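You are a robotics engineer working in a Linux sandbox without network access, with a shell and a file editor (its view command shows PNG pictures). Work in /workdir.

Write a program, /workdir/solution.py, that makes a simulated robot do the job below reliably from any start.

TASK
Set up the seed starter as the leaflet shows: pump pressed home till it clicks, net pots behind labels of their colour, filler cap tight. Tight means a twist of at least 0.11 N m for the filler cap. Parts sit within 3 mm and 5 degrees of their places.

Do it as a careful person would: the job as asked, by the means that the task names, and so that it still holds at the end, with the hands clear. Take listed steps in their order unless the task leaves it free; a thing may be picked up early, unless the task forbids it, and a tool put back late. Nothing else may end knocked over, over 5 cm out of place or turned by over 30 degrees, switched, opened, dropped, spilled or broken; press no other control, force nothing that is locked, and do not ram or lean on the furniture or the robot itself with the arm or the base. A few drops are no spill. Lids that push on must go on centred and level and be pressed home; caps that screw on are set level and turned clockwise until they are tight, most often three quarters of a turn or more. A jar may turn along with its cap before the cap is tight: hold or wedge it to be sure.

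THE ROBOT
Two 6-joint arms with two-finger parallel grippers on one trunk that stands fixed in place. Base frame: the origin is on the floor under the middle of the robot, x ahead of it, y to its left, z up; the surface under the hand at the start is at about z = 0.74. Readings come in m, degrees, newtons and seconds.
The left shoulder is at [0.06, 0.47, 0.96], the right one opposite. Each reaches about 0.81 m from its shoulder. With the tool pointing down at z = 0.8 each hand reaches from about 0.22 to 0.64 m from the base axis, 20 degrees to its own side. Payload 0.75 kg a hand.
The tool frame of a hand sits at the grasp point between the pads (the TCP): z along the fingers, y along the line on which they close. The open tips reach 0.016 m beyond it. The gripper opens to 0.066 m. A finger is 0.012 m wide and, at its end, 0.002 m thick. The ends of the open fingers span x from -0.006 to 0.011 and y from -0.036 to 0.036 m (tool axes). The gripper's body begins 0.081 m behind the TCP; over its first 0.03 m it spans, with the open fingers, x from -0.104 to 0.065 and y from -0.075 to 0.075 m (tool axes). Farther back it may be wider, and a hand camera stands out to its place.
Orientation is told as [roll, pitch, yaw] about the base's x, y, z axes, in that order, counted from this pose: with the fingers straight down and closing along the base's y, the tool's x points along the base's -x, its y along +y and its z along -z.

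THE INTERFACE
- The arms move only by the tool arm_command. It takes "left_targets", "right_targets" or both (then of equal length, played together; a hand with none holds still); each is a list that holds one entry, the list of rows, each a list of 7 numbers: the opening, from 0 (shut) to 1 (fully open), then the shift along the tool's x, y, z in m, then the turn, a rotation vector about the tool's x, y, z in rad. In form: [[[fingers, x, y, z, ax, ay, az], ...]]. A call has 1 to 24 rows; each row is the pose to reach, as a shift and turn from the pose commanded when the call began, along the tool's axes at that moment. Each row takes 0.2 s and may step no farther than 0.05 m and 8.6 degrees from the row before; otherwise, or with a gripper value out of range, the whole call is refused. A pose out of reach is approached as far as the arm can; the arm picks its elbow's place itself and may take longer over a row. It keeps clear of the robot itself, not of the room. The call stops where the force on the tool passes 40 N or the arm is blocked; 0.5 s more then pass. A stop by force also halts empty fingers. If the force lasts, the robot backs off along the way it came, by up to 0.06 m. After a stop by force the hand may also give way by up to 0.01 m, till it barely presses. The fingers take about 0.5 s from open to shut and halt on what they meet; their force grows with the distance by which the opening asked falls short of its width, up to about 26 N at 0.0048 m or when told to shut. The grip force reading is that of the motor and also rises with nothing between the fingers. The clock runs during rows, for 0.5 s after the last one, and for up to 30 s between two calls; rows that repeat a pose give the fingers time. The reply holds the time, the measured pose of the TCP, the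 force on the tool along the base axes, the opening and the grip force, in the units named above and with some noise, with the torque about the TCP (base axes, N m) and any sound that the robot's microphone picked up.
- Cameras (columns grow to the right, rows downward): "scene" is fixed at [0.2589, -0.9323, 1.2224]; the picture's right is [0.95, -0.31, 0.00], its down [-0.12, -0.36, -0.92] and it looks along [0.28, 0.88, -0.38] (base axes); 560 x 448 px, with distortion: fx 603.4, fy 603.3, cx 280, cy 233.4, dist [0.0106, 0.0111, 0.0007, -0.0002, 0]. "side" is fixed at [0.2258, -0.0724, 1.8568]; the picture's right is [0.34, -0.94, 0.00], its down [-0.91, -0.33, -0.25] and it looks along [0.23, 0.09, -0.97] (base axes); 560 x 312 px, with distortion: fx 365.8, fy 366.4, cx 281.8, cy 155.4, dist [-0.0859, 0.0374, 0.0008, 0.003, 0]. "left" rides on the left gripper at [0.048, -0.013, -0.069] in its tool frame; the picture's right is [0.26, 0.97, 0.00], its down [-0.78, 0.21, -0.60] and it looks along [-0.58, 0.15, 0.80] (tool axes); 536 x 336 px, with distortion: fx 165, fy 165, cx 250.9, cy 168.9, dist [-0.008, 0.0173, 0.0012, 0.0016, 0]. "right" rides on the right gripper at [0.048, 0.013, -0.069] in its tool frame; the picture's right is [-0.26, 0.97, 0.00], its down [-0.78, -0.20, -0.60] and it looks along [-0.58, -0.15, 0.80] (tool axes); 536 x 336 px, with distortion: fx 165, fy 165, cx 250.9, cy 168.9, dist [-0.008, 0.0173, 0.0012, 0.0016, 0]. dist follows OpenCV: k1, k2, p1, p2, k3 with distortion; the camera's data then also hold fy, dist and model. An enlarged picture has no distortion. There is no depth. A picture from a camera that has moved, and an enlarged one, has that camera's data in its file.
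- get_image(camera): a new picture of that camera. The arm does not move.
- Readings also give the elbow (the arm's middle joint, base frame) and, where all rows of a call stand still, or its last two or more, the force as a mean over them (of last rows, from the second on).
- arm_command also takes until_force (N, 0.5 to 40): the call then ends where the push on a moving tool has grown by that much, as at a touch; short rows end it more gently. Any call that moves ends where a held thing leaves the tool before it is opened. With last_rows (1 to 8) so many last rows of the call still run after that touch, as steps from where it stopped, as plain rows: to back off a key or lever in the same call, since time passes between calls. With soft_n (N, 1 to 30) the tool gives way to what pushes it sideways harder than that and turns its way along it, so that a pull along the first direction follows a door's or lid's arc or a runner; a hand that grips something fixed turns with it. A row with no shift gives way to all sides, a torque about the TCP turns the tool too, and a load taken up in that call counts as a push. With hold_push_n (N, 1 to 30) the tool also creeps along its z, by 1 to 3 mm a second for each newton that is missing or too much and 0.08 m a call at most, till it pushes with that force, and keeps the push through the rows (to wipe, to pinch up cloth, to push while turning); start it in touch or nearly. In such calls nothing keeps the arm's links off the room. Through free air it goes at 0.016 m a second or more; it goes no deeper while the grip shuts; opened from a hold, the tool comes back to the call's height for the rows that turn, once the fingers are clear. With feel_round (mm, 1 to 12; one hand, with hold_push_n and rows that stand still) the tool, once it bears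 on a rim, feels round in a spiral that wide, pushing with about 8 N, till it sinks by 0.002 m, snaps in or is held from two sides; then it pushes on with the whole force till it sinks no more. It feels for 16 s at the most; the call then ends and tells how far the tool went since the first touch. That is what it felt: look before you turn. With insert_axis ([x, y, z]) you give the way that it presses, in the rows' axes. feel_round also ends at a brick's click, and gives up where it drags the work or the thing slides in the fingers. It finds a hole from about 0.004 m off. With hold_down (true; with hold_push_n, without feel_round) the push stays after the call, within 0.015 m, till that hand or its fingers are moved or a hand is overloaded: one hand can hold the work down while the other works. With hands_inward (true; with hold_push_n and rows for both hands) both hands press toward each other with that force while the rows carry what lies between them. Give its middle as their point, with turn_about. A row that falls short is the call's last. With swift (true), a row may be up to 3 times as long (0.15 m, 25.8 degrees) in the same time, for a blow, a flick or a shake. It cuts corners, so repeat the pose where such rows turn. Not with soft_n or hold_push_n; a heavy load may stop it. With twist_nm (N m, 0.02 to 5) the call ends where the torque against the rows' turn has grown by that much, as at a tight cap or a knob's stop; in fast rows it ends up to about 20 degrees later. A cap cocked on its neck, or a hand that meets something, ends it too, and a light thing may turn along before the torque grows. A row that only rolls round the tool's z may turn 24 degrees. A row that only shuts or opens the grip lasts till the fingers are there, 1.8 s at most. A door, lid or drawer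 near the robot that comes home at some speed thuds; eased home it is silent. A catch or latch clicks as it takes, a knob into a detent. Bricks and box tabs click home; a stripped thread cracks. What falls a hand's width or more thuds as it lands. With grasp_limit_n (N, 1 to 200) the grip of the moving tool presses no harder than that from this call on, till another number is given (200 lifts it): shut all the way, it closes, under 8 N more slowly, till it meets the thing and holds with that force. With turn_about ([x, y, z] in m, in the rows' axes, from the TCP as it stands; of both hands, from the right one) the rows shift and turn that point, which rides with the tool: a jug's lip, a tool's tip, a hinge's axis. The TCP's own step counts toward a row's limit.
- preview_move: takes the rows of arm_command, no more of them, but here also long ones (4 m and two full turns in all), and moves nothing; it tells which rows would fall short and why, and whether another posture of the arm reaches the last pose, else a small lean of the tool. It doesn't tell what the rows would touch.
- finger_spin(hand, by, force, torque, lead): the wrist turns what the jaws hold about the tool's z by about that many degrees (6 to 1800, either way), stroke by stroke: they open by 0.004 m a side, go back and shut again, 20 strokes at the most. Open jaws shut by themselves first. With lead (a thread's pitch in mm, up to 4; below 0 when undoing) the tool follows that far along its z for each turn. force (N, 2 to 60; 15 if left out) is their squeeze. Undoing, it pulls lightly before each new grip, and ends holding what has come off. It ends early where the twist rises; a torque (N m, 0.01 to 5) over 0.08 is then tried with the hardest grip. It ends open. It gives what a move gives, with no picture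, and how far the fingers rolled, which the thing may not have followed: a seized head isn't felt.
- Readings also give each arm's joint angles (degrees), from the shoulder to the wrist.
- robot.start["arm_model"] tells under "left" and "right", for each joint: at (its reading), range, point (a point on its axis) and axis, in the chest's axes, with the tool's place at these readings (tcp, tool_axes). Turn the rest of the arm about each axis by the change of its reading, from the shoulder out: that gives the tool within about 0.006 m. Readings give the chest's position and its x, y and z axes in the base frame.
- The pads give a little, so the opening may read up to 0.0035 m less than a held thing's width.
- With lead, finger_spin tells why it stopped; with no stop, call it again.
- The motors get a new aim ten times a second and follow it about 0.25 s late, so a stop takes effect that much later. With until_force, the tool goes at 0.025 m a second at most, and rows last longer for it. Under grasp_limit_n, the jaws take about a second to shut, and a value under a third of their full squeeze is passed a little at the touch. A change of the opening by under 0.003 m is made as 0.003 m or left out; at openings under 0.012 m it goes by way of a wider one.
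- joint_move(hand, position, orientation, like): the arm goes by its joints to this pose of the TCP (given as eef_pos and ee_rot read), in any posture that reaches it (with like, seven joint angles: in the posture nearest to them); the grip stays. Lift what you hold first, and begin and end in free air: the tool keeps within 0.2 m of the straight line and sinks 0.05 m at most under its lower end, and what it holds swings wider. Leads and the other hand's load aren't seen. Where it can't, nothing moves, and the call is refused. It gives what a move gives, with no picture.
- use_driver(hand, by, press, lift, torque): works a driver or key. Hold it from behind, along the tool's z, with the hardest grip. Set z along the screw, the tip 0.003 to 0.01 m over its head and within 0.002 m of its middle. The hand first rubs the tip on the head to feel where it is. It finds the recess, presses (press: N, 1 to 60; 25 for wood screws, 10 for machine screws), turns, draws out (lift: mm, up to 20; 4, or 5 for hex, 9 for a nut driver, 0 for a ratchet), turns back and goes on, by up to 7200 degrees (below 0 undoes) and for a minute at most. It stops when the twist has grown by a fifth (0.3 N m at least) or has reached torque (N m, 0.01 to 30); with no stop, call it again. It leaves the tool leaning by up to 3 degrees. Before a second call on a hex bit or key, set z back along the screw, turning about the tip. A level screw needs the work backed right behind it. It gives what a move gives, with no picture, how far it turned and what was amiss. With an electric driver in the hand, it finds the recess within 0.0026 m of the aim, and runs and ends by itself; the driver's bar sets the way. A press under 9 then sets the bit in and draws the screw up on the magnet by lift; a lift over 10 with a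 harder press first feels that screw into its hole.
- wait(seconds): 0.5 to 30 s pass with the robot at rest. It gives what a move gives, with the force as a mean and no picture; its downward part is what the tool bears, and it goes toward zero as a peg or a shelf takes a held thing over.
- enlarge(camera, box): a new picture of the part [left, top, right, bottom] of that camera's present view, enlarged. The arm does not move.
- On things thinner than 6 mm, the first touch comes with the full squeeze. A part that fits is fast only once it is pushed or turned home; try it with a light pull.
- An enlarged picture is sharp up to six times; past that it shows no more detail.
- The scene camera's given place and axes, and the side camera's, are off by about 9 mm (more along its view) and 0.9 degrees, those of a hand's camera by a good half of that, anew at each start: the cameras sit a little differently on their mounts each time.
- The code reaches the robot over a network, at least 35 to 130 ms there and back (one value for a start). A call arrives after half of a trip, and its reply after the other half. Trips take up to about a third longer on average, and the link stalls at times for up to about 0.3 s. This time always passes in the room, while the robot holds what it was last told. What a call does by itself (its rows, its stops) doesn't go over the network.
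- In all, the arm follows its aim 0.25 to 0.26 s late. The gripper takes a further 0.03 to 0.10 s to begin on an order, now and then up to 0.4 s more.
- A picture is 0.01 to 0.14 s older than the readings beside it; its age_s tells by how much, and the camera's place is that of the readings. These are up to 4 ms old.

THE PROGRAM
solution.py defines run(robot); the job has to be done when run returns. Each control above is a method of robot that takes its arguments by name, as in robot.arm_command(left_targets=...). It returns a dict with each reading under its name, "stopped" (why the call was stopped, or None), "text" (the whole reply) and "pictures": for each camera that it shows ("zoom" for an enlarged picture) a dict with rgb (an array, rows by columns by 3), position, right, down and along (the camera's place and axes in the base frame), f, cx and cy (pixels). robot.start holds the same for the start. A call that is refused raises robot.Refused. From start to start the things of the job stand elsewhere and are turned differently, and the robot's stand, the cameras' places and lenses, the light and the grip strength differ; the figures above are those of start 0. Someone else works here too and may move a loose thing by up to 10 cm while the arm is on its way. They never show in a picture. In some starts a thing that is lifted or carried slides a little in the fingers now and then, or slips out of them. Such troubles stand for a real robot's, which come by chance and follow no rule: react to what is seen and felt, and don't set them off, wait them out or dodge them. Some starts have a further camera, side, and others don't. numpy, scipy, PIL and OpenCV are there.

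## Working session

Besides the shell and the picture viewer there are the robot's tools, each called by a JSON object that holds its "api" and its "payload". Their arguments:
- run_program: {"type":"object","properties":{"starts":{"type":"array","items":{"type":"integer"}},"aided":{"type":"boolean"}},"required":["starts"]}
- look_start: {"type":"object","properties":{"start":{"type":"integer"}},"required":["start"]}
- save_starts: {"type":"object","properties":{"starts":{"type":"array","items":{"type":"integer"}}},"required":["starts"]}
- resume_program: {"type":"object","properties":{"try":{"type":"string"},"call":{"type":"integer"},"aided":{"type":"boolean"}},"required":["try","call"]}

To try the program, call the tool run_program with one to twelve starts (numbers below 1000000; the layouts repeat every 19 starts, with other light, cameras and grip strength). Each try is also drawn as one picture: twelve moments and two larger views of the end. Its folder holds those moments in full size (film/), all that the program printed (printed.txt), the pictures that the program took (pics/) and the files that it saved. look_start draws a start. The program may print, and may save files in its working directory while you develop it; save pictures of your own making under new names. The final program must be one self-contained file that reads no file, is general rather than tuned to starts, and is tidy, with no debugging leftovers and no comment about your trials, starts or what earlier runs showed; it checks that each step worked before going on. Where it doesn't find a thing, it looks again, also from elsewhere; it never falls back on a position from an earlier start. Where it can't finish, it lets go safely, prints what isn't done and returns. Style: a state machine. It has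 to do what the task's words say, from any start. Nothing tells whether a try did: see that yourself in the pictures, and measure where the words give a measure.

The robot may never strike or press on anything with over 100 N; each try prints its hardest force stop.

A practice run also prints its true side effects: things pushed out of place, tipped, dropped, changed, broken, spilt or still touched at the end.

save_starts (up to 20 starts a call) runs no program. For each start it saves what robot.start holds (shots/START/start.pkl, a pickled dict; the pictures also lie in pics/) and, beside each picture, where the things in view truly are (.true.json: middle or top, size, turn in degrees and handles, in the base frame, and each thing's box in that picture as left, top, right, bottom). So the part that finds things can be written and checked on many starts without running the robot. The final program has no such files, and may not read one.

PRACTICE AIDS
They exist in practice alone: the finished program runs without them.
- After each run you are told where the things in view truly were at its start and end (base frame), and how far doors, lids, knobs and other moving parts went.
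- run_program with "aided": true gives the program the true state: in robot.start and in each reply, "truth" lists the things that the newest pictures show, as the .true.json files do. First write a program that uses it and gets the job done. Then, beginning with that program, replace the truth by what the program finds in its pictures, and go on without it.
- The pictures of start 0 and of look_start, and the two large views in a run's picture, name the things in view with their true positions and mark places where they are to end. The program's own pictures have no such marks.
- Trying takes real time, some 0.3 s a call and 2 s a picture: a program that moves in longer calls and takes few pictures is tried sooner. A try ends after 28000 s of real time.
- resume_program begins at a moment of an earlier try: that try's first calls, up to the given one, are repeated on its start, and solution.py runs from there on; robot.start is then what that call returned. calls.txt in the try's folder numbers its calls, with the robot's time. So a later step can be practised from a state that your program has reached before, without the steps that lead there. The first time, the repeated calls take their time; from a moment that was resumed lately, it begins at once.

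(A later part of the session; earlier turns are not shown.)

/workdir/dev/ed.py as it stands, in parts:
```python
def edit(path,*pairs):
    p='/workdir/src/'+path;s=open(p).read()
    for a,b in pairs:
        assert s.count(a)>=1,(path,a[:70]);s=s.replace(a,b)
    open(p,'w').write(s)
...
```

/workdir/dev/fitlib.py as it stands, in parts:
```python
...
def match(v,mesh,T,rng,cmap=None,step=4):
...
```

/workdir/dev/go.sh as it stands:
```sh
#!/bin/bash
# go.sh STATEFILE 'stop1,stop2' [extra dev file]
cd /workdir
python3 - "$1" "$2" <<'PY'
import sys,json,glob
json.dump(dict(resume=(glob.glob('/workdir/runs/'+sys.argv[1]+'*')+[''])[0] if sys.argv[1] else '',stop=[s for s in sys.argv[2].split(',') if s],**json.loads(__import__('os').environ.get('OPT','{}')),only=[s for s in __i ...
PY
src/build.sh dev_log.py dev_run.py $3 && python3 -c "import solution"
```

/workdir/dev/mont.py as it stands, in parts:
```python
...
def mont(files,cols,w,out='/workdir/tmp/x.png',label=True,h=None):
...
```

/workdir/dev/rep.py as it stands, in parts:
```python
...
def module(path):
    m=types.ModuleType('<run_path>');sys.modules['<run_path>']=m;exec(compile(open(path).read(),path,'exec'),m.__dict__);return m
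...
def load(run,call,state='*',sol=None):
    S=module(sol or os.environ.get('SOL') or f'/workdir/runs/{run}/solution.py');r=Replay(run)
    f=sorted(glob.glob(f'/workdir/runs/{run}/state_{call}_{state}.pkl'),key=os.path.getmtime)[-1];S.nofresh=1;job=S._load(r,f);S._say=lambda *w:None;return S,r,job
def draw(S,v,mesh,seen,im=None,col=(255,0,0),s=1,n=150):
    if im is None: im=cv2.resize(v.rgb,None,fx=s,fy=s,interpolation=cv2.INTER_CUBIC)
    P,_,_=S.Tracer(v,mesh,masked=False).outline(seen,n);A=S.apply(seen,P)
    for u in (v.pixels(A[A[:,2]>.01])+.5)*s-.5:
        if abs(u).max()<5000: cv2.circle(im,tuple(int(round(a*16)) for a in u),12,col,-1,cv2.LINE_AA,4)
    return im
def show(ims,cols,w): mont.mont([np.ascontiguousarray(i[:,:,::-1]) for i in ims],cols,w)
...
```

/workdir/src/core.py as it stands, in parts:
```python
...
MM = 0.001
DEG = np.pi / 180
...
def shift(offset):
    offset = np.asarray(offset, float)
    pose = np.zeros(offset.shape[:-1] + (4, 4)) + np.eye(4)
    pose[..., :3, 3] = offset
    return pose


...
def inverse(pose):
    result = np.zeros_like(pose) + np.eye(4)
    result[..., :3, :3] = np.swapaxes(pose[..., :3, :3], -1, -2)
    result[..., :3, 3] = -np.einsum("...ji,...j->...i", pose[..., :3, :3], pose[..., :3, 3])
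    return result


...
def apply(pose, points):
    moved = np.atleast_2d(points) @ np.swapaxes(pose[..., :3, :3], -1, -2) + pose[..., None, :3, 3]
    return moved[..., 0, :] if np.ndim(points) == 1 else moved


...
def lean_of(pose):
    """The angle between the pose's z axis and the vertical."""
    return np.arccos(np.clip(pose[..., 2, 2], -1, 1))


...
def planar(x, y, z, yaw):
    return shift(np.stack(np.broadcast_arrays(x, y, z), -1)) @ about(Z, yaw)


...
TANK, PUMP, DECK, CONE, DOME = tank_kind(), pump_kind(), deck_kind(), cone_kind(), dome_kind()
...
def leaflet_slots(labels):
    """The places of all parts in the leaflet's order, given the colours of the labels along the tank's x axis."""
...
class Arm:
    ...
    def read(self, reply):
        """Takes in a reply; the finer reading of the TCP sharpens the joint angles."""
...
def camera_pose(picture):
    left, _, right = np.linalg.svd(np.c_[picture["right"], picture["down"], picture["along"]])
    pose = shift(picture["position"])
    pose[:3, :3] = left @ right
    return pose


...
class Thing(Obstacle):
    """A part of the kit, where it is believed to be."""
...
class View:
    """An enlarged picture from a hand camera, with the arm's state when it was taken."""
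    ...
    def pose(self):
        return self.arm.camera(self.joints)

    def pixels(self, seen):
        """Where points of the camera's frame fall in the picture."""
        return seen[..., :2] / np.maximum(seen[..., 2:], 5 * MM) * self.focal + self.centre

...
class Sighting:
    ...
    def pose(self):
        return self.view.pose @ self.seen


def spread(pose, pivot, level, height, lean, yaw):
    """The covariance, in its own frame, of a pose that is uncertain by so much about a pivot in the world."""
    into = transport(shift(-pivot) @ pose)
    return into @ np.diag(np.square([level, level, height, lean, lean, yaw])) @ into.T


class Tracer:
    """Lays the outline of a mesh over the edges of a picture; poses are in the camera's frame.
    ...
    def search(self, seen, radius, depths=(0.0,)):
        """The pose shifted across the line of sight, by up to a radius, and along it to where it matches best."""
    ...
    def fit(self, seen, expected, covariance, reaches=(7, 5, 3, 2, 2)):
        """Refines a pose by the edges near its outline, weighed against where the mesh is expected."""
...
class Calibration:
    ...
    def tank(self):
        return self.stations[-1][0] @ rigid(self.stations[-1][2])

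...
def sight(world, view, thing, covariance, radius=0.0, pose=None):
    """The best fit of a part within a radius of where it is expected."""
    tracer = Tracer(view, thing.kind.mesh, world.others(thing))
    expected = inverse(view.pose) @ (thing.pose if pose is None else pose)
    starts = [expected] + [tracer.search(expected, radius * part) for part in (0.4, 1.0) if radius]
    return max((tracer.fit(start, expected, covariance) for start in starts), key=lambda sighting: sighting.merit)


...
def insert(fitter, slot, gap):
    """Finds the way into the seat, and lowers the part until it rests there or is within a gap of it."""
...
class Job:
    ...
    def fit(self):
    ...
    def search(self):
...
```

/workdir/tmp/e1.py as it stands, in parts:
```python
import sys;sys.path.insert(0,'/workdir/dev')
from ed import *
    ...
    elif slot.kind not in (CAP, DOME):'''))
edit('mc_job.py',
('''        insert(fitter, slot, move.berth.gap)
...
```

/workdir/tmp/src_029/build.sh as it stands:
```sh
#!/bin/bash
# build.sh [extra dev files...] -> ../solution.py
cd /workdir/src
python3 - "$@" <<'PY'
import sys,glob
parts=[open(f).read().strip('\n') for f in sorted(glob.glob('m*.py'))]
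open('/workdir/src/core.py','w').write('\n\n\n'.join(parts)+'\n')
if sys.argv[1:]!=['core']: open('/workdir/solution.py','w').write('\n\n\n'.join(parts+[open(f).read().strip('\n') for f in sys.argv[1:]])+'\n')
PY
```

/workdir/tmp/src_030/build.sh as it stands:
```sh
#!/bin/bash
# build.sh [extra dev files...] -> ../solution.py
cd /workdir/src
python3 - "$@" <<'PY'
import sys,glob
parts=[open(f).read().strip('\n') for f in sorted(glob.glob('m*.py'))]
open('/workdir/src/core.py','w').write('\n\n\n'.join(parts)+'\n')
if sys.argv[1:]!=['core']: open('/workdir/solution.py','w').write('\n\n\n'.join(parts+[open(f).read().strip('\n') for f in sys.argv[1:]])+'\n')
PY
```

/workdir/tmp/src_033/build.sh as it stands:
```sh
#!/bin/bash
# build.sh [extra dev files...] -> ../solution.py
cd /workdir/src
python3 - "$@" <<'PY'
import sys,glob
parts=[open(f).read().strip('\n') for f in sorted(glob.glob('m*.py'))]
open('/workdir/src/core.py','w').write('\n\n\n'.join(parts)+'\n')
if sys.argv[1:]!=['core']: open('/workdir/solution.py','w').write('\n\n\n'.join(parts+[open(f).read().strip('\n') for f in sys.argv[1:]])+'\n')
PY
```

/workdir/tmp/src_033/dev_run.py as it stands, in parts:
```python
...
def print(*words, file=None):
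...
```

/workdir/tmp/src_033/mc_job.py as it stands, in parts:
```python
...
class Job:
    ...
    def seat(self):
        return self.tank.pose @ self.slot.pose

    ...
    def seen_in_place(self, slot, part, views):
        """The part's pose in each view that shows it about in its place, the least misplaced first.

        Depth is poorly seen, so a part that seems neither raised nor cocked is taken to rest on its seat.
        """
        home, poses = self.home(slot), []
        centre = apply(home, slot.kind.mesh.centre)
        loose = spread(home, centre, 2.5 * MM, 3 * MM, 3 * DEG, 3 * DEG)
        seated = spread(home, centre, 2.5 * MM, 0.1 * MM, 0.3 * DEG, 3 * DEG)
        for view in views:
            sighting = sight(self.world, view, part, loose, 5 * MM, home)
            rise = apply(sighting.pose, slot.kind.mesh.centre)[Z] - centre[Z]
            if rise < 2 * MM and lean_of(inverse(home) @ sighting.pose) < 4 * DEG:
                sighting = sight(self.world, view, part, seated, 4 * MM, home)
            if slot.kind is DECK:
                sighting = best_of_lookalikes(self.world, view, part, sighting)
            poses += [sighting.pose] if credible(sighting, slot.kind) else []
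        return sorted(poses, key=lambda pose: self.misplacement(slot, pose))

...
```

```bash
cd /workdir; cat > dev/cone231.py <<'E'
import rep,sys,json,numpy as np,cv2,types
S=rep.module('/workdir/src/core.py');MM,DEG=S.MM,S.DEG
run=sys.argv[1];tx,ty,tyaw,place=map(float,sys.argv[2].split(','));ims=[]
class A:
    joints=None;width=0.035;held=None;colour_cast=np.zeros(2)
    def camera(s,j=None): return s.T
    def mount(s): return S.shift([0,0,-1.])
for n in sys.argv[3:]:
    j=json.load(open(f'/workdir/runs/{run}/pics/{n}_zoom.json'));j['rgb']=cv2.imread(f'/workdir/runs/{run}/pics/{n}_zoom.png')[:,:,::-1].copy()
    a=A();a.T=S.camera_pose(j);v=S.View(a,j);v.clear=np.pad(np.ones(np.subtract(v.rgb.shape[:2],6),np.float32),3)
    T=S.planar(tx,ty,.74,tyaw*DEG);tank=S.Thing(S.TANK,T)
    slots=S.leaflet_slots(S.POT_COLOURS)
    tank.riders=[S.Thing(s.kind,T@s.pose) for s in slots[:5]]
    w=types.SimpleNamespace(things=[tank,*tank.riders]);w.others=lambda t:[o for o in w.things if o is not t]
    slot=slots[5+int(place)];pot=tank.riders[2+int(place)];cone=S.Thing(S.CONE,T@slot.pose);w.things.append(cone)
    g=S.sight(w,v,pot,S.spread(pot.pose,a.T[:3,3],8*MM,8*MM,2*DEG,2*DEG),30*MM)
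    best=None
    for r in (0,10*MM,25*MM):
        g=S.sight(w,v,pot,S.spread(pot.pose,pot.centre,8*MM,6*MM,.1*DEG,2*DEG),r)
        if best is None or g.merit>best.merit: best=g
    d=best.pose[:3,3]-pot.pose[:3,3];a.T=S.shift(-d)@a.T
    deck=tank.riders[1]
    g=S.Tracer(v,S.TANK.mesh,[],thing=tank).fit(S.inverse(a.T)@T,S.inverse(a.T)@T,S.spread(T,pot.centre,2*MM,5*MM,3*DEG,3*DEG),(12,8,5,3,2,2))
    a.T=T@S.inverse(g.seen)
    home=T@slot.pose;c=S.apply(home,S.CONE.mesh.centre)
    out=[]
    for name,th,cov in(('pot',pot,S.spread(pot.pose,pot.centre,2.5*MM,.1*MM,.3*DEG,3*DEG)),('loose',cone,S.spread(home,c,2.5*MM,3*MM,3*DEG,3*DEG)),('seated',cone,S.spread(home,c,2.5*MM,.1*MM,.3*DEG,3*DEG))):
        s=S.sight(w,v,th,cov,5*MM)
        out.append('%s m%.2f s%.2f %s lean %.1f'%(name,s.match,s.share,((S.apply(s.pose,th.kind.mesh.centre)-th.centre)/MM).round(1),S.lean_of(s.pose)/DEG))
        if name!='pot':
            im=rep.draw(S,v,S.CONE.mesh,s.seen,s=3);u=(v.pixels(S.apply(S.inverse(a.T),c+.02*S.UP))*3).astype(int);ims.append(np.pad(im,((200,200),(200,200),(0,0)))[u[1]:u[1]+400,u[0]:u[0]+400])
    print(n,'tank m%.2f'%g.match,*out,sep=' | ')
rep.show(ims,6,300)
E
src/build.sh core; cd dev; ./L cone231.py 033_start231 0.308,0.001,-91,0 521 528 610 614 638 642 720 751 756
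```

```text
521 | tank m0.93 | pot m0.91 s1.00 [ 0.8 -0.7  0.1] lean 0.0 | loose m0.89 s1.00 [ 1.3 -0.5  1.5] lean 1.5 | seated m0.87 s0.98 [ 1.5 -0.9  0. ] lean 0.1
528 | tank m0.95 | pot m0.91 s1.00 [ 0.4 -0.4  0. ] lean 0.1 | loose m0.90 s0.73 [-1.6 -0.6 -0. ] lean 7.5 | seated m0.89 s0.87 [ 1.3 -0.6  0. ] lean 0.1
610 | tank m0.92 | pot m0.90 s1.00 [ 0.7 -0.7  0.1] lean 0.1 | loose m0.87 s0.89 [ 0.8 -1.9 -5.2] lean 0.7 | seated m0.88 s0.91 [ 1.5 -1.   0. ] lean 0.1
614 | tank m0.84 | pot m0.92 s1.00 [ 0.6 -0.6  0.1] lean 0.1 | loose m0.89 s0.77 [-1.2 -0.8 -1.3] lean 6.8 | seated m0.90 s0.91 [ 1.5 -0.5  0. ] lean 0.0
638 | tank m0.92 | pot m0.91 s1.00 [ 0.7 -0.6  0.1] lean 0.1 | loose m0.90 s0.89 [ 1.5 -0.4  1.6] lean 0.8 | seated m0.88 s0.93 [ 1.5 -0.8  0. ] lean 0.1
642 | tank m0.86 | pot m0.92 s1.00 [ 0.4 -0.4  0. ] lean 0.1 | loose m0.91 s0.73 [-1.4 -0.7  0.5] lean 6.4 | seated m0.91 s0.89 [ 1.2 -0.5  0. ] lean 0.0
720 | tank m0.94 | pot m0.91 s1.00 [ 0.4 -0.5  0. ] lean 0.1 | loose m0.92 s0.74 [-1.4 -0.5  0.2] lean 6.8 | seated m0.91 s0.85 [ 1.3 -0.5  0. ] lean 0.0
751 | tank m0.92 | pot m0.91 s1.00 [ 0.8 -0.7  0.1] lean 0.0 | loose m0.91 s0.86 [ 1.3 -0.3  1.5] lean 1.3 | seated m0.89 s0.89 [ 1.5 -0.9  0. ] lean 0.1
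756 | tank m0.86 | pot m0.93 s1.00 [ 0.5 -0.5  0. ] lean 0.1 | loose m0.91 s0.74 [-1.6 -0.8  0.7] lean 7.2 | seated m0.92 s0.89 [ 1.4 -0.6  0. ] lean 0.0
```

View /workdir/tmp/x.png

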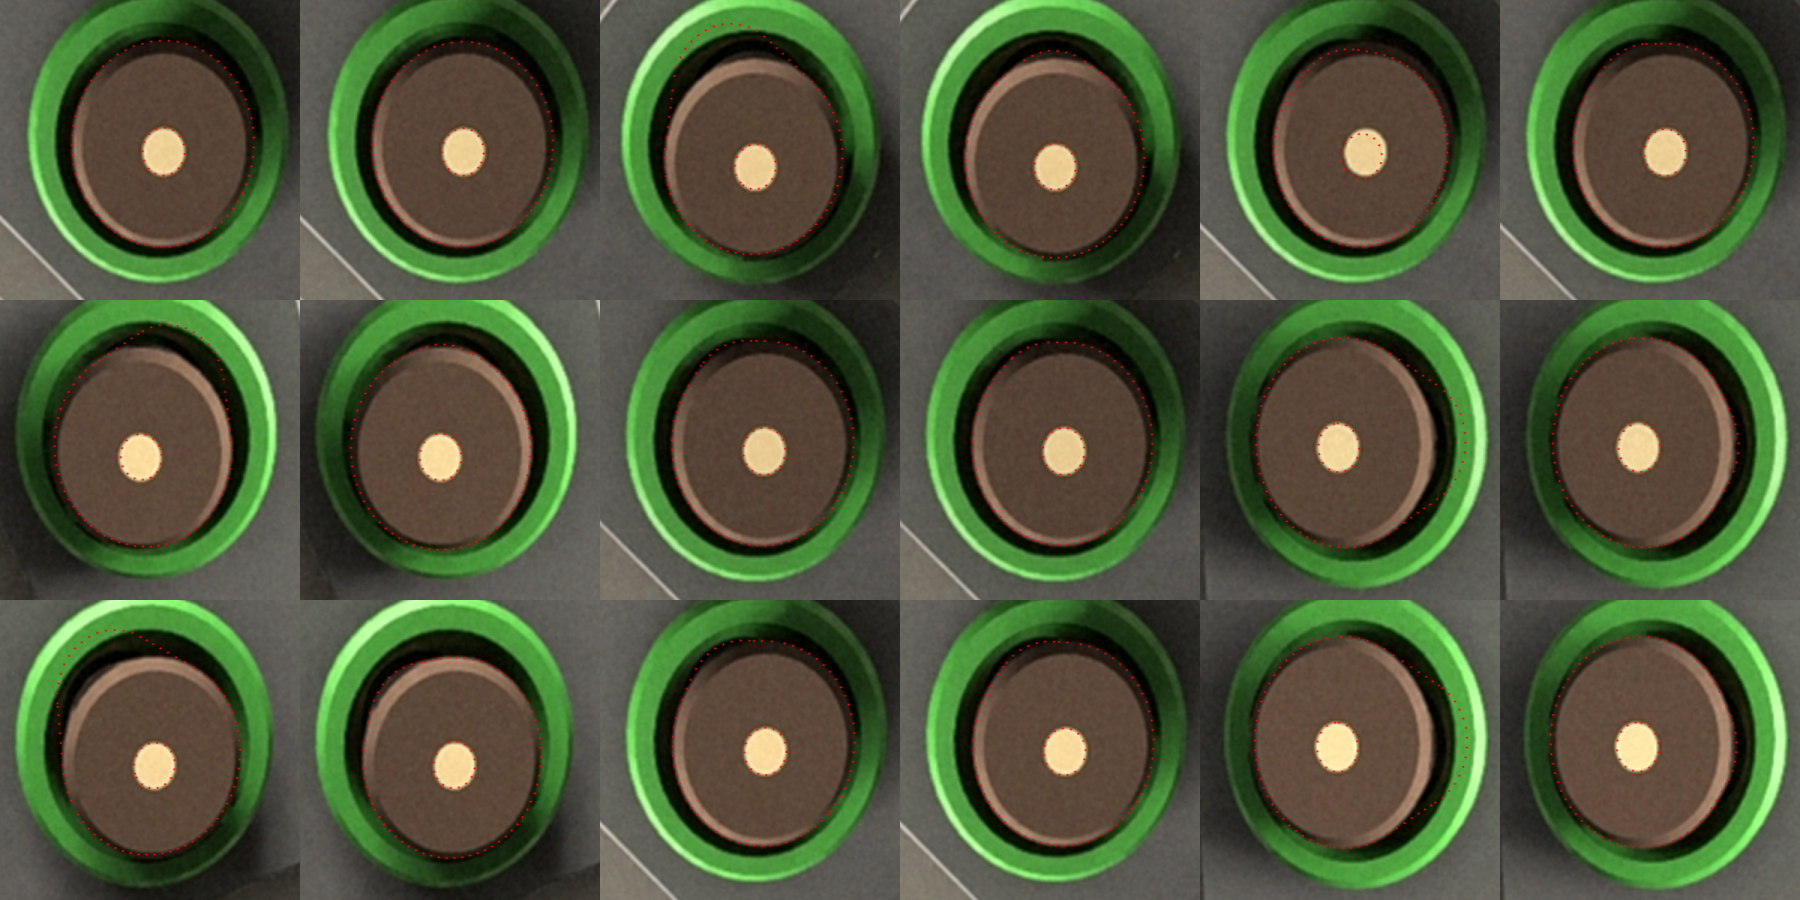

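```bash
cd /workdir; python3 - <<'E'
import sys;sys.path.insert(0,'/workdir/dev')
from ed import *
edit('mc_job.py',("""        Depth is poorly seen, so a part that seems neither raised nor cocked is taken to rest on its seat.
""","""        Depth is poorly seen, so a part that seems neither raised nor cocked is taken to rest on its seat.
        A cone that is down in its pot has no room to be cocked.
"""),
("loose = spread(home, centre, 2.5 * MM, 3 * MM, 3 * DEG, 3 * DEG)","loose = spread(home, centre, 2.5 * MM, 3 * MM, (0.3 if slot.kind is CONE else 3) * DEG, 3 * DEG)"))
E
cat > dev/surveys.py <<'E'
"""times of the surveys (=recoveries) of a clean run, and the pictures just before each"""
import glob,os,json,subprocess,sys,numpy as np
files=[]
for run in sys.argv[2:]:
    calls=[l.split() for l in open(f'/workdir/runs/{run}/calls.txt')]
    en=[(int(c[0]),float(c[1])) for c in calls if c[-1]=='enlarge']
    pics=sorted(glob.glob(f'/workdir/runs/{run}/pics/*_zoom.png'),key=lambda p:int(os.path.basename(p).split('_')[0]))
    z=np.array([json.load(open(p[:-4]+'.json'))['position'][2] for p in pics]);y=np.array([json.load(open(p[:-4]+'.json'))['position'][1] for p in pics])
    i=8;found=[]
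    while i<len(z)-12:
        if (z[i:i+14]>1.03).all() and (y[i:i+4]>.25).all() and (y[i+8:i+12]<-.25).all(): found.append(i);i+=16
        else: i+=1
    n=int(sys.argv[1])
    print(run,[(en[i],os.path.basename(pics[i])) for i in found])
    for i in found: files+=pics[i-n:i]
subprocess.run(['python3','/workdir/dev/mont.py',str(n*2 if n<3 else n),str(1800//(n*2 if n<3 else n))]+files)
E
python3 dev/surveys.py 4 033_start234
```

```text
033_start234 [((136, 220.9), '163_zoom.png'), ((245, 394.1), '282_zoom.png'), ((491, 774.2), '540_zoom.png'), ((731, 1096.8), '787_zoom.png'), ((1130, 1650.9), '1194_zoom.png'), ((1207, 1765.9), '1272_zoom.png')]
```

View /workdir/tmp/x.png

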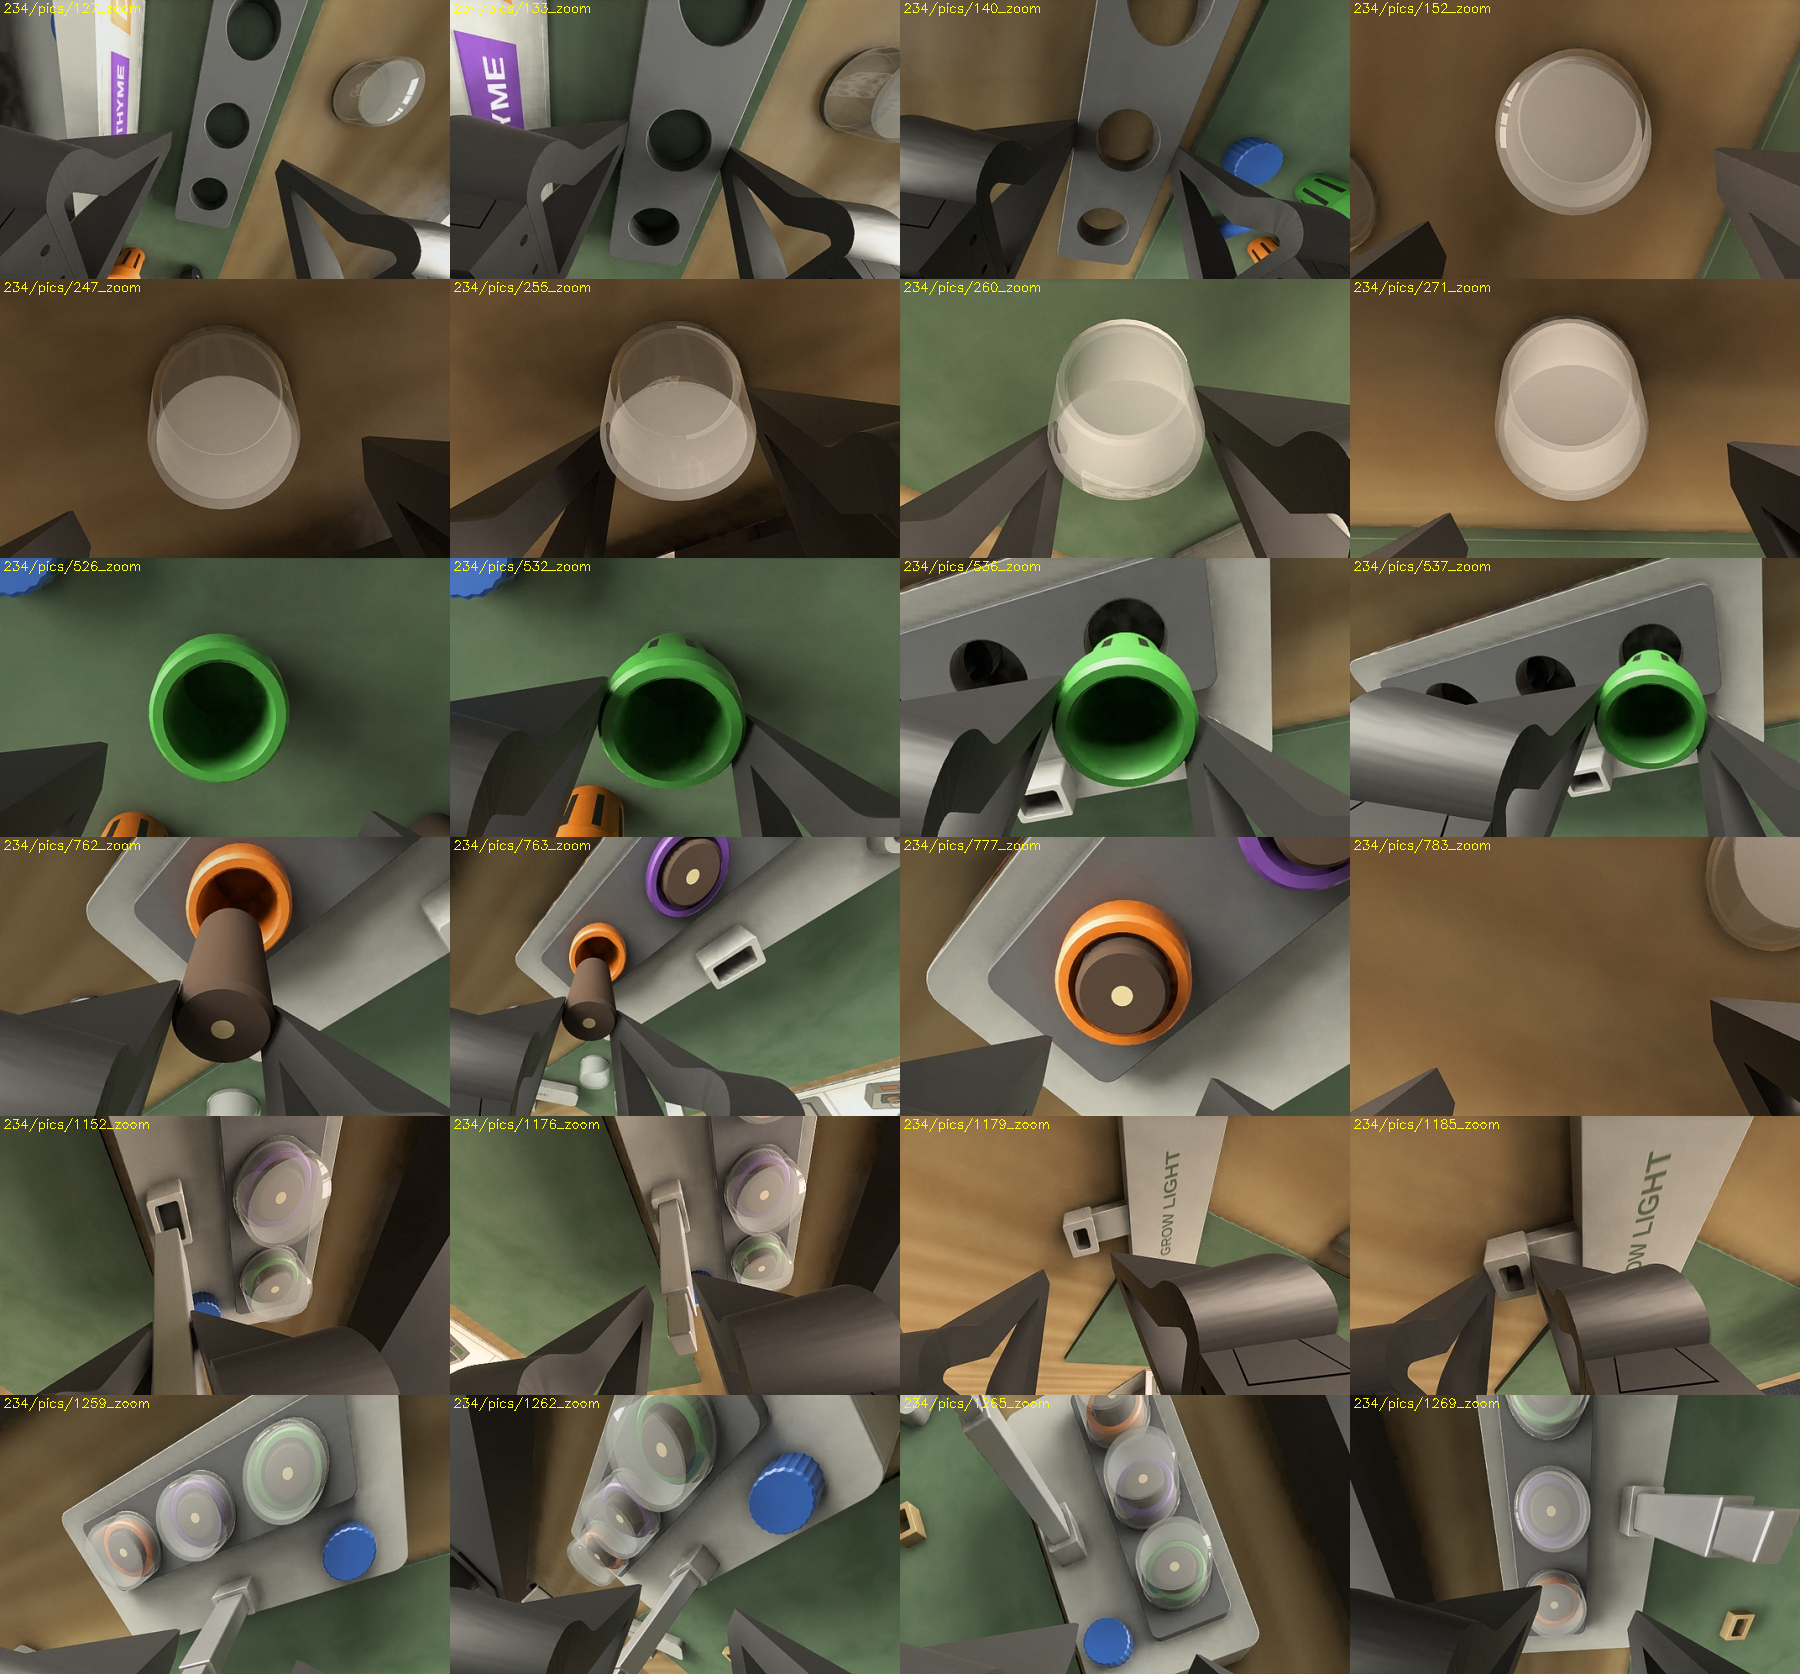

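```bash
cd /workdir; sed -n 1,72p src/m4_arm.py; sed -n 130,232p src/m4_arm.py
```

```text
# ------------------------------------------------------------------------------ the arms

LINKS = [(Z, (0, 0, 0)), (Y, (0, 0, 0)), (Y, (0.05955, 0, 0.3)), (Z, (0, 0, 0.3)), (Y, (0, 0, 0)), (Z, (0, 0, 0))]
UPPER_ARM, UPPER_ARM_BEND, FOREARM, WRIST_TO_TCP = np.hypot(0.05955, 0.3), np.arctan2(0.05955, 0.3), 0.3, 0.1997
LINK_MASSES = [(1, 0.8, (0.02, 0, 0.2)), (2, 0.75, (0, 0, 0.17)), (4, 0.15, (0, 0, 0.04)), (5, 0.65, (-0.005, 0, 0.1))]
JOINTS_LOW = np.array([-110, -60, 29, -115, 14, -171]) * DEG
JOINTS_HIGH = np.array([110, 67, 155, 115, 122, 171]) * DEG
TOOL_DOWN = about(Y, np.pi)
TCP_TO_TIPS = shift(np.array([3.2, 0, 16.3]) * MM)
WIDE_OPEN = 66 * MM
# How far each joint gives per N m, and the half width of its friction band, bare and per N m.
GIVE = np.array([0.62, 0.16, 0.2, 0.83, 0.68, 2.5]) * DEG
FRICTION = np.array([0.26, 0.28, 0.1, 0.1, 0.1, 0.3]) * DEG
FRICTION_PER_LOAD = np.array([0.03, 0.058, 0.085, 0.1, 0.05, 0.0]) * DEG
ROW_SHIFT, ROW_TURN, ROWS_PER_CALL = 0.045, 8.2 * DEG, 21


def link_frames(joints):
    """The frames of the six joints and of the TCP, from the shoulder."""
    frames = [np.eye(4)]
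    for index, (axis, offset) in enumerate(LINKS):
        frames.append(frames[-1] @ shift(offset) @ about(axis, joints[..., index]))
    return frames[1:] + [frames[-1] @ shift(UP * WRIST_TO_TCP)]


def joints_for(tcp):
    """The joint angles that put the TCP at a pose from the shoulder, with elbow up and wrist bent down."""
    wrist = tcp[..., :3, 3] - WRIST_TO_TCP * tcp[..., :3, Z]
    reach = length(wrist)
    slope = np.arctan2(length(wrist[..., :2]), wrist[..., Z])
    upper, fore = (np.arccos(np.clip((near ** 2 + reach ** 2 - far ** 2) / (2 * near * reach), -1, 1))
                   for near, far in ((UPPER_ARM, FOREARM), (FOREARM, UPPER_ARM)))
    waist = np.arctan2(wrist[..., Y], wrist[..., X])
    hand = about(Y, -slope - fore) @ about(Z, -waist) @ tcp
    return np.stack([waist, slope - upper - UPPER_ARM_BEND, upper + fore + UPPER_ARM_BEND,
                     np.arctan2(hand[..., 1, 2], hand[..., 0, 2]), lean_of(hand),
                     np.arctan2(hand[..., 2, 1], -hand[..., 2, 0])], -1)


def strain(joints):
    """A cost that grows toward the ends of the joints' ranges and is infinite beyond them."""
    room = np.minimum(joints - JOINTS_LOW, JOINTS_HIGH - joints)
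    cost = 3 * np.exp(-np.maximum(room, 0) / (np.array([8, 5, 9, 20, 9, 12]) * DEG)).sum(-1)
    return np.where((room > 0).all(-1), cost, np.inf)


def jacobian(joints, offset=TCP_TO_TIPS):
    """How a point of the hand shifts and turns, in base axes, per joint."""
    frames = link_frames(joints)
    point = (frames[-1] @ offset)[..., :3, 3]
    axes = [frame[..., :3, axis] for frame, (axis, _) in zip(frames, LINKS)]
    return np.stack([np.concatenate([np.cross(axis, point - frame[..., :3, 3]), axis], -1)
                     for axis, frame in zip(axes, frames)], -1)


def weight_torques(joints):
    frames = link_frames(joints)
    torques = np.zeros(joints.shape)
    for link, mass, centre in LINK_MASSES:
        place = apply(frames[link], np.array(centre))
        for index in range(1, link + 1):
            moment = np.cross(place - frames[index][..., :3, 3], -9.81 * mass * UP)
            torques[..., index] += (moment * frames[index][..., :3, LINKS[index][0]]).sum(-1)
    return torques


class Arm:
    """One arm: its calibrated kinematics, and commands that allow for its give and friction.

    Poses of the hand are those of the point between the fingertips. `errors` holds what the
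    calibration finds: six joint offsets, the camera's misplacement and the shoulder's.
    """
        """How far the command must lead joints that move that way, for the hand to exert a push."""
        weight = 9.81 * self.held.kind.mass if self.held else 0.0
        effort = np.einsum("...i,...ij->...j", push + np.r_[weight * UP, 0, 0, 0], jacobian(joints))
        effort -= weight_torques(joints)
        return GIVE * effort + way * (FRICTION + FRICTION_PER_LOAD * np.abs(effort))

    def lose_aim(self):
        """After a stop the robot's commanded pose is known only roughly."""
        self.aim, self.aim_known = self.tcp, False

    def regain_aim(self):
        """A joint move on the spot makes the commanded pose known again; only in free air."""
        if self.aim_known:
            return
        aim = self.shoulder @ link_frames(self.joints + self.lead(self.joints, 0))[-1]
        angles = Rotation.from_matrix((aim @ TOOL_DOWN)[:3, :3]).as_euler("xyz", degrees=True)
        try:
            self.read(self.robot.joint_move(hand=self.side, position=aim[:3, 3].tolist(), orientation=angles.tolist(),
                                            like=list(self.reply[self.side + "_joint angles"])))
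        except self.robot.Refused:
            return
        self.aim, self.aim_known, self.bias = aim, not self.reply["stopped"], np.zeros(6)

    def send(self, aims, **options):
        """Plays commanded TCP poses, one per row, and tells why the robot stopped early, if it did."""
        rows = []
        for aim in aims:
            last = rows[-1] if rows else self.aim
            step = motion_of(inverse(last) @ aim)
            parts = int(max(length(step[:3]) / ROW_SHIFT, length(step[3:]) / ROW_TURN)) + 1
            rows += [last @ rigid(step * (part + 1) / parts) for part in range(parts)]
        for first in range(0, len(rows), ROWS_PER_CALL):
            call = np.array(rows[first:first + ROWS_PER_CALL])
            targets = [[self.opening / WIDE_OPEN, *row] for row in motion_of(inverse(self.aim) @ call).tolist()]
            self.read(self.robot.arm_command(**{self.side + "_targets": [targets]}, **options))
            self.aim = call[-1]
            if self.reply["stopped"]:
                self.lose_aim()
                return self.reply["stopped"]
        return None

    def follow(self, path, push=np.zeros(6), rest=0, **options):
        """Moves through joint angles, one set per row, and rests for some rows at the last."""
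        path = np.atleast_2d(path)
        way = np.clip(np.diff(np.vstack([self.joints, path]), axis=0) * min(len(path), 4) / (0.15 * DEG), -1, 1)
        aims = self.shoulder @ link_frames(path + self.bias + self.lead(path, way, push))[-1]
        return self.send([*aims] + [aims[-1]] * rest, **options)

    def line(self, hand, step):
        """Joint angles along the straight way to a pose of the hand, no more than a step apart."""
        start = self.hand()
        change = motion_of(inverse(start) @ hand)
        rows = int(max(length(change[:3]) / step, length(change[3:]) / ROW_TURN / 0.9)) + 1
        return self.solve(start @ rigid(np.arange(1, rows + 1)[:, None] / rows * change))

    def go(self, hand, step=0.02, **options):
        return self.follow(self.line(hand, step), **options)

    def settle(self, hand, within=0.8 * MM, point=np.zeros(3), tries=4):
        """Corrects the pose in free air until a point of the hand lies that near its place."""
        target = self.solve(hand)
        for _ in range(tries):
            miss = apply(hand, point) - apply(self.hand(), point)
            if length(miss * [1, 1, 0.6]) < within and np.abs(target - self.joints).max() < 1.2 * DEG:
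                break
            self.bias = np.clip(self.bias + 0.5 * (target - self.joints), -DEG, DEG)
            if self.follow(target):
                break

    def relax(self):
        """Brings the command to where the hand is, so that it does not spring when the fingers open."""
        self.bias = np.zeros(6)
        self.follow(self.joints)

    def grip(self, opening, squeeze=None):
        self.opening = float(np.clip(opening, 0, WIDE_OPEN))
        self.send([self.aim], **({"grasp_limit_n": squeeze} if squeeze else {}))

    @property
    def twist(self):
        """The torque with which the hand turns clockwise about the vertical, friction included."""
        return self.reply[self.side + "_ft_torque"][Z]

    def heard(self, sound):
        return sound in self.sounds

    def pause(self, seconds=0.5):
        self.read(self.robot.wait(seconds=seconds))
        self.restless = False


def pose_change(start, end):
    """The shift and turn from one pose to another, in base axes."""
    return np.concatenate([end[..., :3, 3] - start[..., :3, 3], motion_of(end @ inverse(start))[..., 3:]], -1)


def camera_pose(picture):
    left, _, right = np.linalg.svd(np.c_[picture["right"], picture["down"], picture["along"]])
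    pose = shift(picture["position"])
    pose[:3, :3] = left @ right
    return pose
```

```bash
cd /workdir/dev; cat > twist.py <<'E'
import pickle,glob,numpy as np
np.set_printoptions(precision=2,suppress=True,linewidth=200)
for f in sorted(glob.glob('/workdir/runs/02[789]_*/log.pkl')):
    L=pickle.load(open(f,'rb'));rows=[]
    for nm,k,r,note,_ in L['calls']:
        if note.startswith('secure filler') and nm=='arm_command':
            side='left' if 'left_targets' in k else 'right'
            if r[side+'_gripper_force']>5 and r[side+'_gripper_width']<.0365: rows.append((r[side+'_ft_torque'][2],r[side+'_joint angles'][6],r[side+'_eef_pos'][2]))
    if not rows: continue
    a=np.array(rows);d=np.abs(np.diff(a[:,1]));d=d[d<20]
    n=len(a)
    print(f[14:26],n,'turned %.0f'%d.sum(),'base',np.percentile(a[:max(n-20,5),0],[10,50,90]),'last',a[-13:,0],'drop %.1f'%((a[:5,2].mean()-a[-5:,2].mean())*1000))
E
./L twist.py
```

```text
027_start136 92 turned 563 base [0.02 0.06 0.1 ] last [0.09 0.13 0.18 0.16 0.19 0.25 0.2  0.28 0.25 0.27 0.3  0.44 0.15] drop 3.7
027_start152 93 turned 553 base [0.01 0.07 0.1 ] last [0.18 0.2  0.22 0.24 0.22 0.19 0.28 0.21 0.29 0.3  0.23 0.27 0.09] drop 4.0
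027_start153 91 turned 546 base [0.03 0.08 0.12] last [0.01 0.09 0.17 0.18 0.2  0.22 0.28 0.23 0.24 0.18 0.48 0.54 0.17] drop 5.3
027_start157 126 turned 810 base [0.01 0.05 0.08] last [ 0.16  0.19  0.18  0.23  0.25  0.25  0.09 -0.11  0.2   0.24  0.37  0.32  0.07] drop 3.5
027_start162 109 turned 676 base [0.01 0.05 0.09] last [0.   0.13 0.15 0.22 0.22 0.19 0.23 0.26 0.25 0.24 0.49 0.45 0.14] drop 4.6
027_start165 88 turned 551 base [0.03 0.06 0.09] last [0.15 0.15 0.18 0.24 0.2  0.27 0.24 0.22 0.28 0.26 0.29 0.5  0.2 ] drop 2.9
027_start168 90 turned 541 base [0.02 0.07 0.09] last [0.18 0.21 0.18 0.22 0.2  0.24 0.25 0.26 0.27 0.24 0.35 0.28 0.03] drop 3.5
028_start173 91 turned 564 base [0.02 0.05 0.09] last [0.11 0.16 0.19 0.18 0.19 0.24 0.2  0.22 0.24 0.26 0.44 0.45 0.06] drop 3.7
028_start174 89 turned 588 base [0.02 0.06 0.09] last [0.09 0.1  0.16 0.17 0.21 0.21 0.23 0.24 0.24 0.21 0.39 0.56 0.13] drop 5.9
028_start179 92 turned 560 base [-0.03  0.07  0.1 ] last [0.19 0.17 0.16 0.19 0.21 0.22 0.22 0.2  0.24 0.29 0.25 0.51 0.14] drop 6.1
028_start180 85 turned 559 base [0.02 0.07 0.09] last [0.1  0.15 0.19 0.19 0.19 0.25 0.23 0.24 0.25 0.24 0.51 0.62 0.14] drop 4.6
028_start182 97 turned 603 base [0.01 0.06 0.09] last [0.06 0.13 0.14 0.18 0.27 0.21 0.27 0.22 0.29 0.29 0.47 0.64 0.2 ] drop 4.1
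028_start183 92 turned 569 base [0.02 0.06 0.08] last [0.08 0.1  0.15 0.16 0.19 0.23 0.21 0.2  0.23 0.28 0.41 0.48 0.14] drop 4.1
028_start184 103 turned 616 base [0.02 0.06 0.1 ] last [ 0.17  0.26  0.24  0.2   0.21  0.22 -0.02  0.01  0.21  0.25  0.34  0.31  0.12] drop 1.7
028_start188 92 turned 548 base [0.02 0.07 0.11] last [0.11 0.14 0.17 0.19 0.23 0.25 0.26 0.25 0.25 0.29 0.43 0.56 0.16] drop 3.6
029_start190 89 turned 545 base [0.02 0.06 0.1 ] last [ 0.   -0.04  0.15  0.23  0.23  0.26  0.24  0.26  0.26  0.25  0.36  0.37  0.12] drop 2.3
029_start191 91 turned 547 base [0.03 0.07 0.09] last [0.2  0.2  0.22 0.24 0.26 0.23 0.28 0.2  0.22 0.24 0.3  0.42 0.09] drop 2.6
029_start194 88 turned 556 base [0.02 0.05 0.08] last [0.08 0.03 0.07 0.08 0.14 0.11 0.2  0.21 0.18 0.21 0.34 0.47 0.12] drop 2.1
029_start195 92 turned 562 base [0.01 0.05 0.08] last [0.09 0.19 0.15 0.18 0.21 0.24 0.25 0.23 0.24 0.23 0.36 0.32 0.05] drop 3.9
029_start196 88 turned 545 base [0.02 0.07 0.1 ] last [0.06 0.14 0.11 0.22 0.2  0.26 0.25 0.18 0.24 0.23 0.37 0.35 0.17] drop 4.5
029_start197 101 turned 597 base [0.02 0.06 0.09] last [0.17 0.17 0.18 0.22 0.21 0.2  0.27 0.25 0.26 0.26 0.26 0.46 0.15] drop 3.9
029_start200 88 turned 545 base [0.03 0.06 0.09] last [0.   0.12 0.19 0.15 0.21 0.2  0.19 0.24 0.27 0.23 0.32 0.42 0.13] drop 4.2
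029_start204 120 turned 741 base [0.03 0.07 0.11] last [0.17 0.14 0.21 0.26 0.22 0.2  0.31 0.25 0.25 0.2  0.41 0.44 0.07] drop 5.0
```

```bash
cd /workdir; grep -h -B2 "TROUBLE.*tank is not where" runs/02[789]_*/trace.txt runs/03[12]_*/trace.txt | grep -v "^--" | cut -c1-130; echo; cat runs/02[789]_*/trace.txt | grep "TROUBLE" | sed 's/[0-9]\+/N/g' | cut -c1-110 | sort | uniq -c | sort -rn; python3 - <<'E'
import glob,re,numpy as np
M=[]
for f in glob.glob('/workdir/runs/02[89]_*/trace.txt'):
    L=open(f).read().splitlines()
    for i,l in enumerate(L):
        if re.match(r'#\d+ t\d+ fit',l):
            m=re.search(r'tank m(\S+) s(\S+) t\S+ \[(.*?)\] \[(.*?)\]',L[i+1])
            if m: M.append([float(m[1]),float(m[2]),np.linalg.norm(np.array(m[3].split(),float)),np.linalg.norm(np.array(m[4].split(),float))])
M=np.array(M);print(len(M));print(np.percentile(M,[1,5,25,50,75,95,99],axis=0).round(2))
E
```

```text
#325 t535 fit green net pot 
     sight #326 tank m0.79 s0.30 t0.80 [ 2.7  0.8 -3. ] [ 0.  -0.2 -0. ]
  TROUBLE fit: the tank is not where it was
#918 t1389 fit lamp post 
     sight #919 tank m0.18 s0.14 t0.90 [ 1.5 -0.3 -0.3] [0.  0.  0.1]
  TROUBLE fit: the tank is not where it was
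#416 t694 fit green net pot 
     sight #417 tank m0.92 s0.29 t0.78 [ 2.   0.8 -1.8] [ 0.4 -0.4  0. ]
  TROUBLE fit: the tank is not where it was
#1538 t2224 pull_tank  
     sight #1543 tank m0.07 s0.18 t0.82 [ 1.7 -0.   1.1] [ 0.2 -0.1 -0.1]
  TROUBLE pull_tank: the tank is not where it was

     53   TROUBLE find_tank: the tank was not found
     17   TROUBLE The seed starter is set up.
     11   TROUBLE find_tank: the tank was not seen well enough
     10   TROUBLE read_labels: the labels could not be read
      8   TROUBLE (late recover test)
      6   TROUBLE inspect: no longer in place: lamp post
      6   TROUBLE check: the peat cone does not sit well
      6   TROUBLE Not fitted: lamp post
      4   TROUBLE carry: the lamp hood is not seen in the fingers
      3   TROUBLE fit: the tank is not where it was
      2   TROUBLE pick: the fingers shut to N mm instead of N
      2   TROUBLE pick: the dome is not where it was
      2   TROUBLE fit: the lamp post does not go in
      2   TROUBLE check: the dome does not sit well
      1   TROUBLE survey_table: the right arm was stopped on its way: stopped in row N (right hand): the held thing le
      1   TROUBLE search: the lamp post was not found
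      1   TROUBLE pull_tank: the tank is not where it was
      1   TROUBLE plan: no way to move the peat cone
      1   TROUBLE pick: the purple net pot is not seen in the fingers
      1   TROUBLE pick: the peat cone is not where it was
      1   TROUBLE pick: the left hand was stopped: stopped in row N (left hand): the held thing left the tool; the com
      1   TROUBLE pick: the lamp hood is not where it was
      1   TROUBLE pick: the deck is not where it was
      1   TROUBLE pick: no free way for the right arm
      1   TROUBLE Not fitted: any part
229
[[0.72 0.08 0.11 0.  ]
 [0.81 0.1  0.17 0.  ]
 [0.88 0.19 0.33 0.1 ]
 [0.9  0.23 0.46 0.14]
 [0.93 0.26 0.67 0.2 ]
 [0.94 0.43 1.23 0.3 ]
 [0.96 0.56 1.97 0.37]]
```

```bash
cd /workdir; for f in runs/02[0235789]_*/trace.txt runs/03[12]_*/trace.txt; do grep -H -B3 "TROUBLE.*held thing left" $f | grep -v "sight\|grasp" | cut -c6-170; done; grep -H "held thing" runs/026*/printed.txt runs/030*/printed.txt runs/033*/printed.txt | cut -c1-150
```

```text
020_start19/trace.txt-#114 t182 plan deck 
020_start19/trace.txt-#114 t182 carry deck right lean 9 w57 cost 1.5
020_start19/trace.txt:  TROUBLE carry: the right arm was stopped on its way: stopped in row 4 (right hand): the held thing left the tool; the commanded pose is now t
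022_start44/trace.txt-#237 t415 plan pump 
022_start44/trace.txt-#237 t415 carry pump left lean 61 w13 cost 13.2
022_start44/trace.txt:  TROUBLE carry: the left arm was stopped on its way: stopped in row 21 (left hand): the held thing left the tool; the commanded pose is now th
023_start57/trace.txt-#591 t893 plan dome 
023_start57/trace.txt-#591 t893 carry dome right lean 10 w48 cost 1.1
023_start57/trace.txt:  TROUBLE carry: the right arm was stopped on its way: stopped in row 6 (right hand): the held thing left the tool; the commanded pose is now t
023_start59/trace.txt-#124 t211 plan deck 
023_start59/trace.txt-#124 t211 carry deck left lean 0 w57 cost 1.3
023_start59/trace.txt:  TROUBLE carry: the left arm was stopped on its way: stopped in row 19 (left hand): the held thing left the tool; the commanded pose is now th
023_start61/trace.txt:  TROUBLE pick: the right hand was stopped: stopped in row 6 (right hand): the held thing left the tool; the commanded pose is now the measured

023_start61/trace.txt-#829 t1143 plan lamp hood 
023_start61/trace.txt-#829 t1143 carry lamp hood right lean 20 w22 cost 0.8
023_start61/trace.txt:  TROUBLE carry: the right arm was stopped on its way: stopped in row 5 (right hand): the held thing left the tool; the commanded pose is now t
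023_start68/trace.txt-#116 t177 plan deck 
023_start68/trace.txt-#116 t177 carry deck left lean 20 w57 cost 1.2
023_start68/trace.txt:  TROUBLE carry: the left arm was stopped on its way: stopped in row 6 (left hand): the held thing left the tool; the commanded pose is now the
023_start71/trace.txt-#278 t437 plan purple net pot 
023_start71/trace.txt-#278 t437 carry purple net pot left lean 0 w40 cost 1.5
023_start71/trace.txt:  TROUBLE carry: the left arm was stopped on its way: stopped in row 13 (left hand): the held thing left the tool; the commanded pose is now th
023_start72/trace.txt-#350 t538 plan deck 
023_start72/trace.txt-#350 t538 carry deck left lean 0 w57 cost 2.0
023_start72/trace.txt:  TROUBLE carry: the left arm was stopped on its way: stopped in row 5 (left hand): the held thing left the tool; the commanded pose is now the
027_start162/trace.txt:  TROUBLE pick: the left hand was stopped: stopped in row 6 (left hand): the held thing left the tool; the commanded pose is now the measured 
028_start173/trace.txt-  TROUBLE carry: the lamp hood is not seen in the fingers
028_start173/trace.txt-#997 t1473 recover lamp hood 
028_start173/trace.txt-#998 t1476 survey_table lamp hood 
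028_start173/trace.txt:  TROUBLE survey_table: the right arm was stopped on its way: stopped in row 7 (right hand): the held thing left the tool; the commanded pose 
031_start190/trace.txt:  TROUBLE pick: the right hand was stopped: stopped in row 6 (right hand): the held thing left the tool; the commanded pose is now the measure
runs/033_start234/printed.txt:carry: the right arm was stopped on its way: stopped in row 7 (right hand): the held thing left the tool; the commanded 
```

```bash
cd /workdir; dev/go.sh '' '' >/dev/null; cd dev; ./L adj.py 0 14
```

```text
pump 5 of 14 [('back', 0, 27.2), ('back', 0, 27.6), ('back', 4, 27.3), ('back', 10, 26.4), ('end', 0, 15.5), ('end', 0, 28.6), ('front', 0, 27.5), ('front', 0, 27.7), ('front', 0, inf), ('front', 0, inf), ('front', 4, 29.0), ('front', 4, inf), ('front', 10, inf), ('front', 10, inf)] 70s
green net pot 2 of 14 [('back', 0, 17.0), ('back', 0, 24.4), ('back', 0, 26.5), ('back', 10, 20.0), ('back', 10, 21.4), ('end', 0, 5.8), ('end', 10, 7.3), ('end', 10, 7.8), ('end', 10, 16.7), ('end', 10, 16.8), ('end', 10, 22.3), ('front', 0, inf), ('front', 10, 6.1), ('front', 10, inf)] 113s
peat cone 6 of 14 [('back', 0, 9.8), ('back', 0, 26.3), ('back', 0, 37.4), ('back', 4, 27.8), ('back', 10, 15.9), ('end', 0, 15.3), ('end', 10, 9.6), ('end', 10, 22.7), ('front', 0, inf), ('front', 0, inf), ('front', 0, inf), ('front', 4, inf), ('front', 10, inf), ('front', 10, inf)] 163s
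dome 2 of 14 [('back', 0, 16.6), ('back', 0, 17.4), ('back', 0, 19.1), ('back', 4, 15.4), ('back', 10, 10.1), ('back', 10, 17.1), ('end', 4, 17.4), ('end', 10, 6.4), ('end', 10, 8.2), ('end', 10, 14.9), ('front', 4, 31.1), ('front', 4, inf), ('front', 4, inf), ('front', 10, 15.8)] 191s
filler cap 9 of 14 [('back', 0, inf), ('back', 10, 17.1), ('back', 10, 36.9), ('end', 0, 30.8), ('end', 0, 31.1), ('end', 4, 27.2), ('front', 0, inf), ('front', 0, inf), ('front', 4, inf), ('front', 4, inf), ('front', 10, inf), ('front', 10, inf), ('front', 10, inf), ('front', 10, inf)] 222s
```

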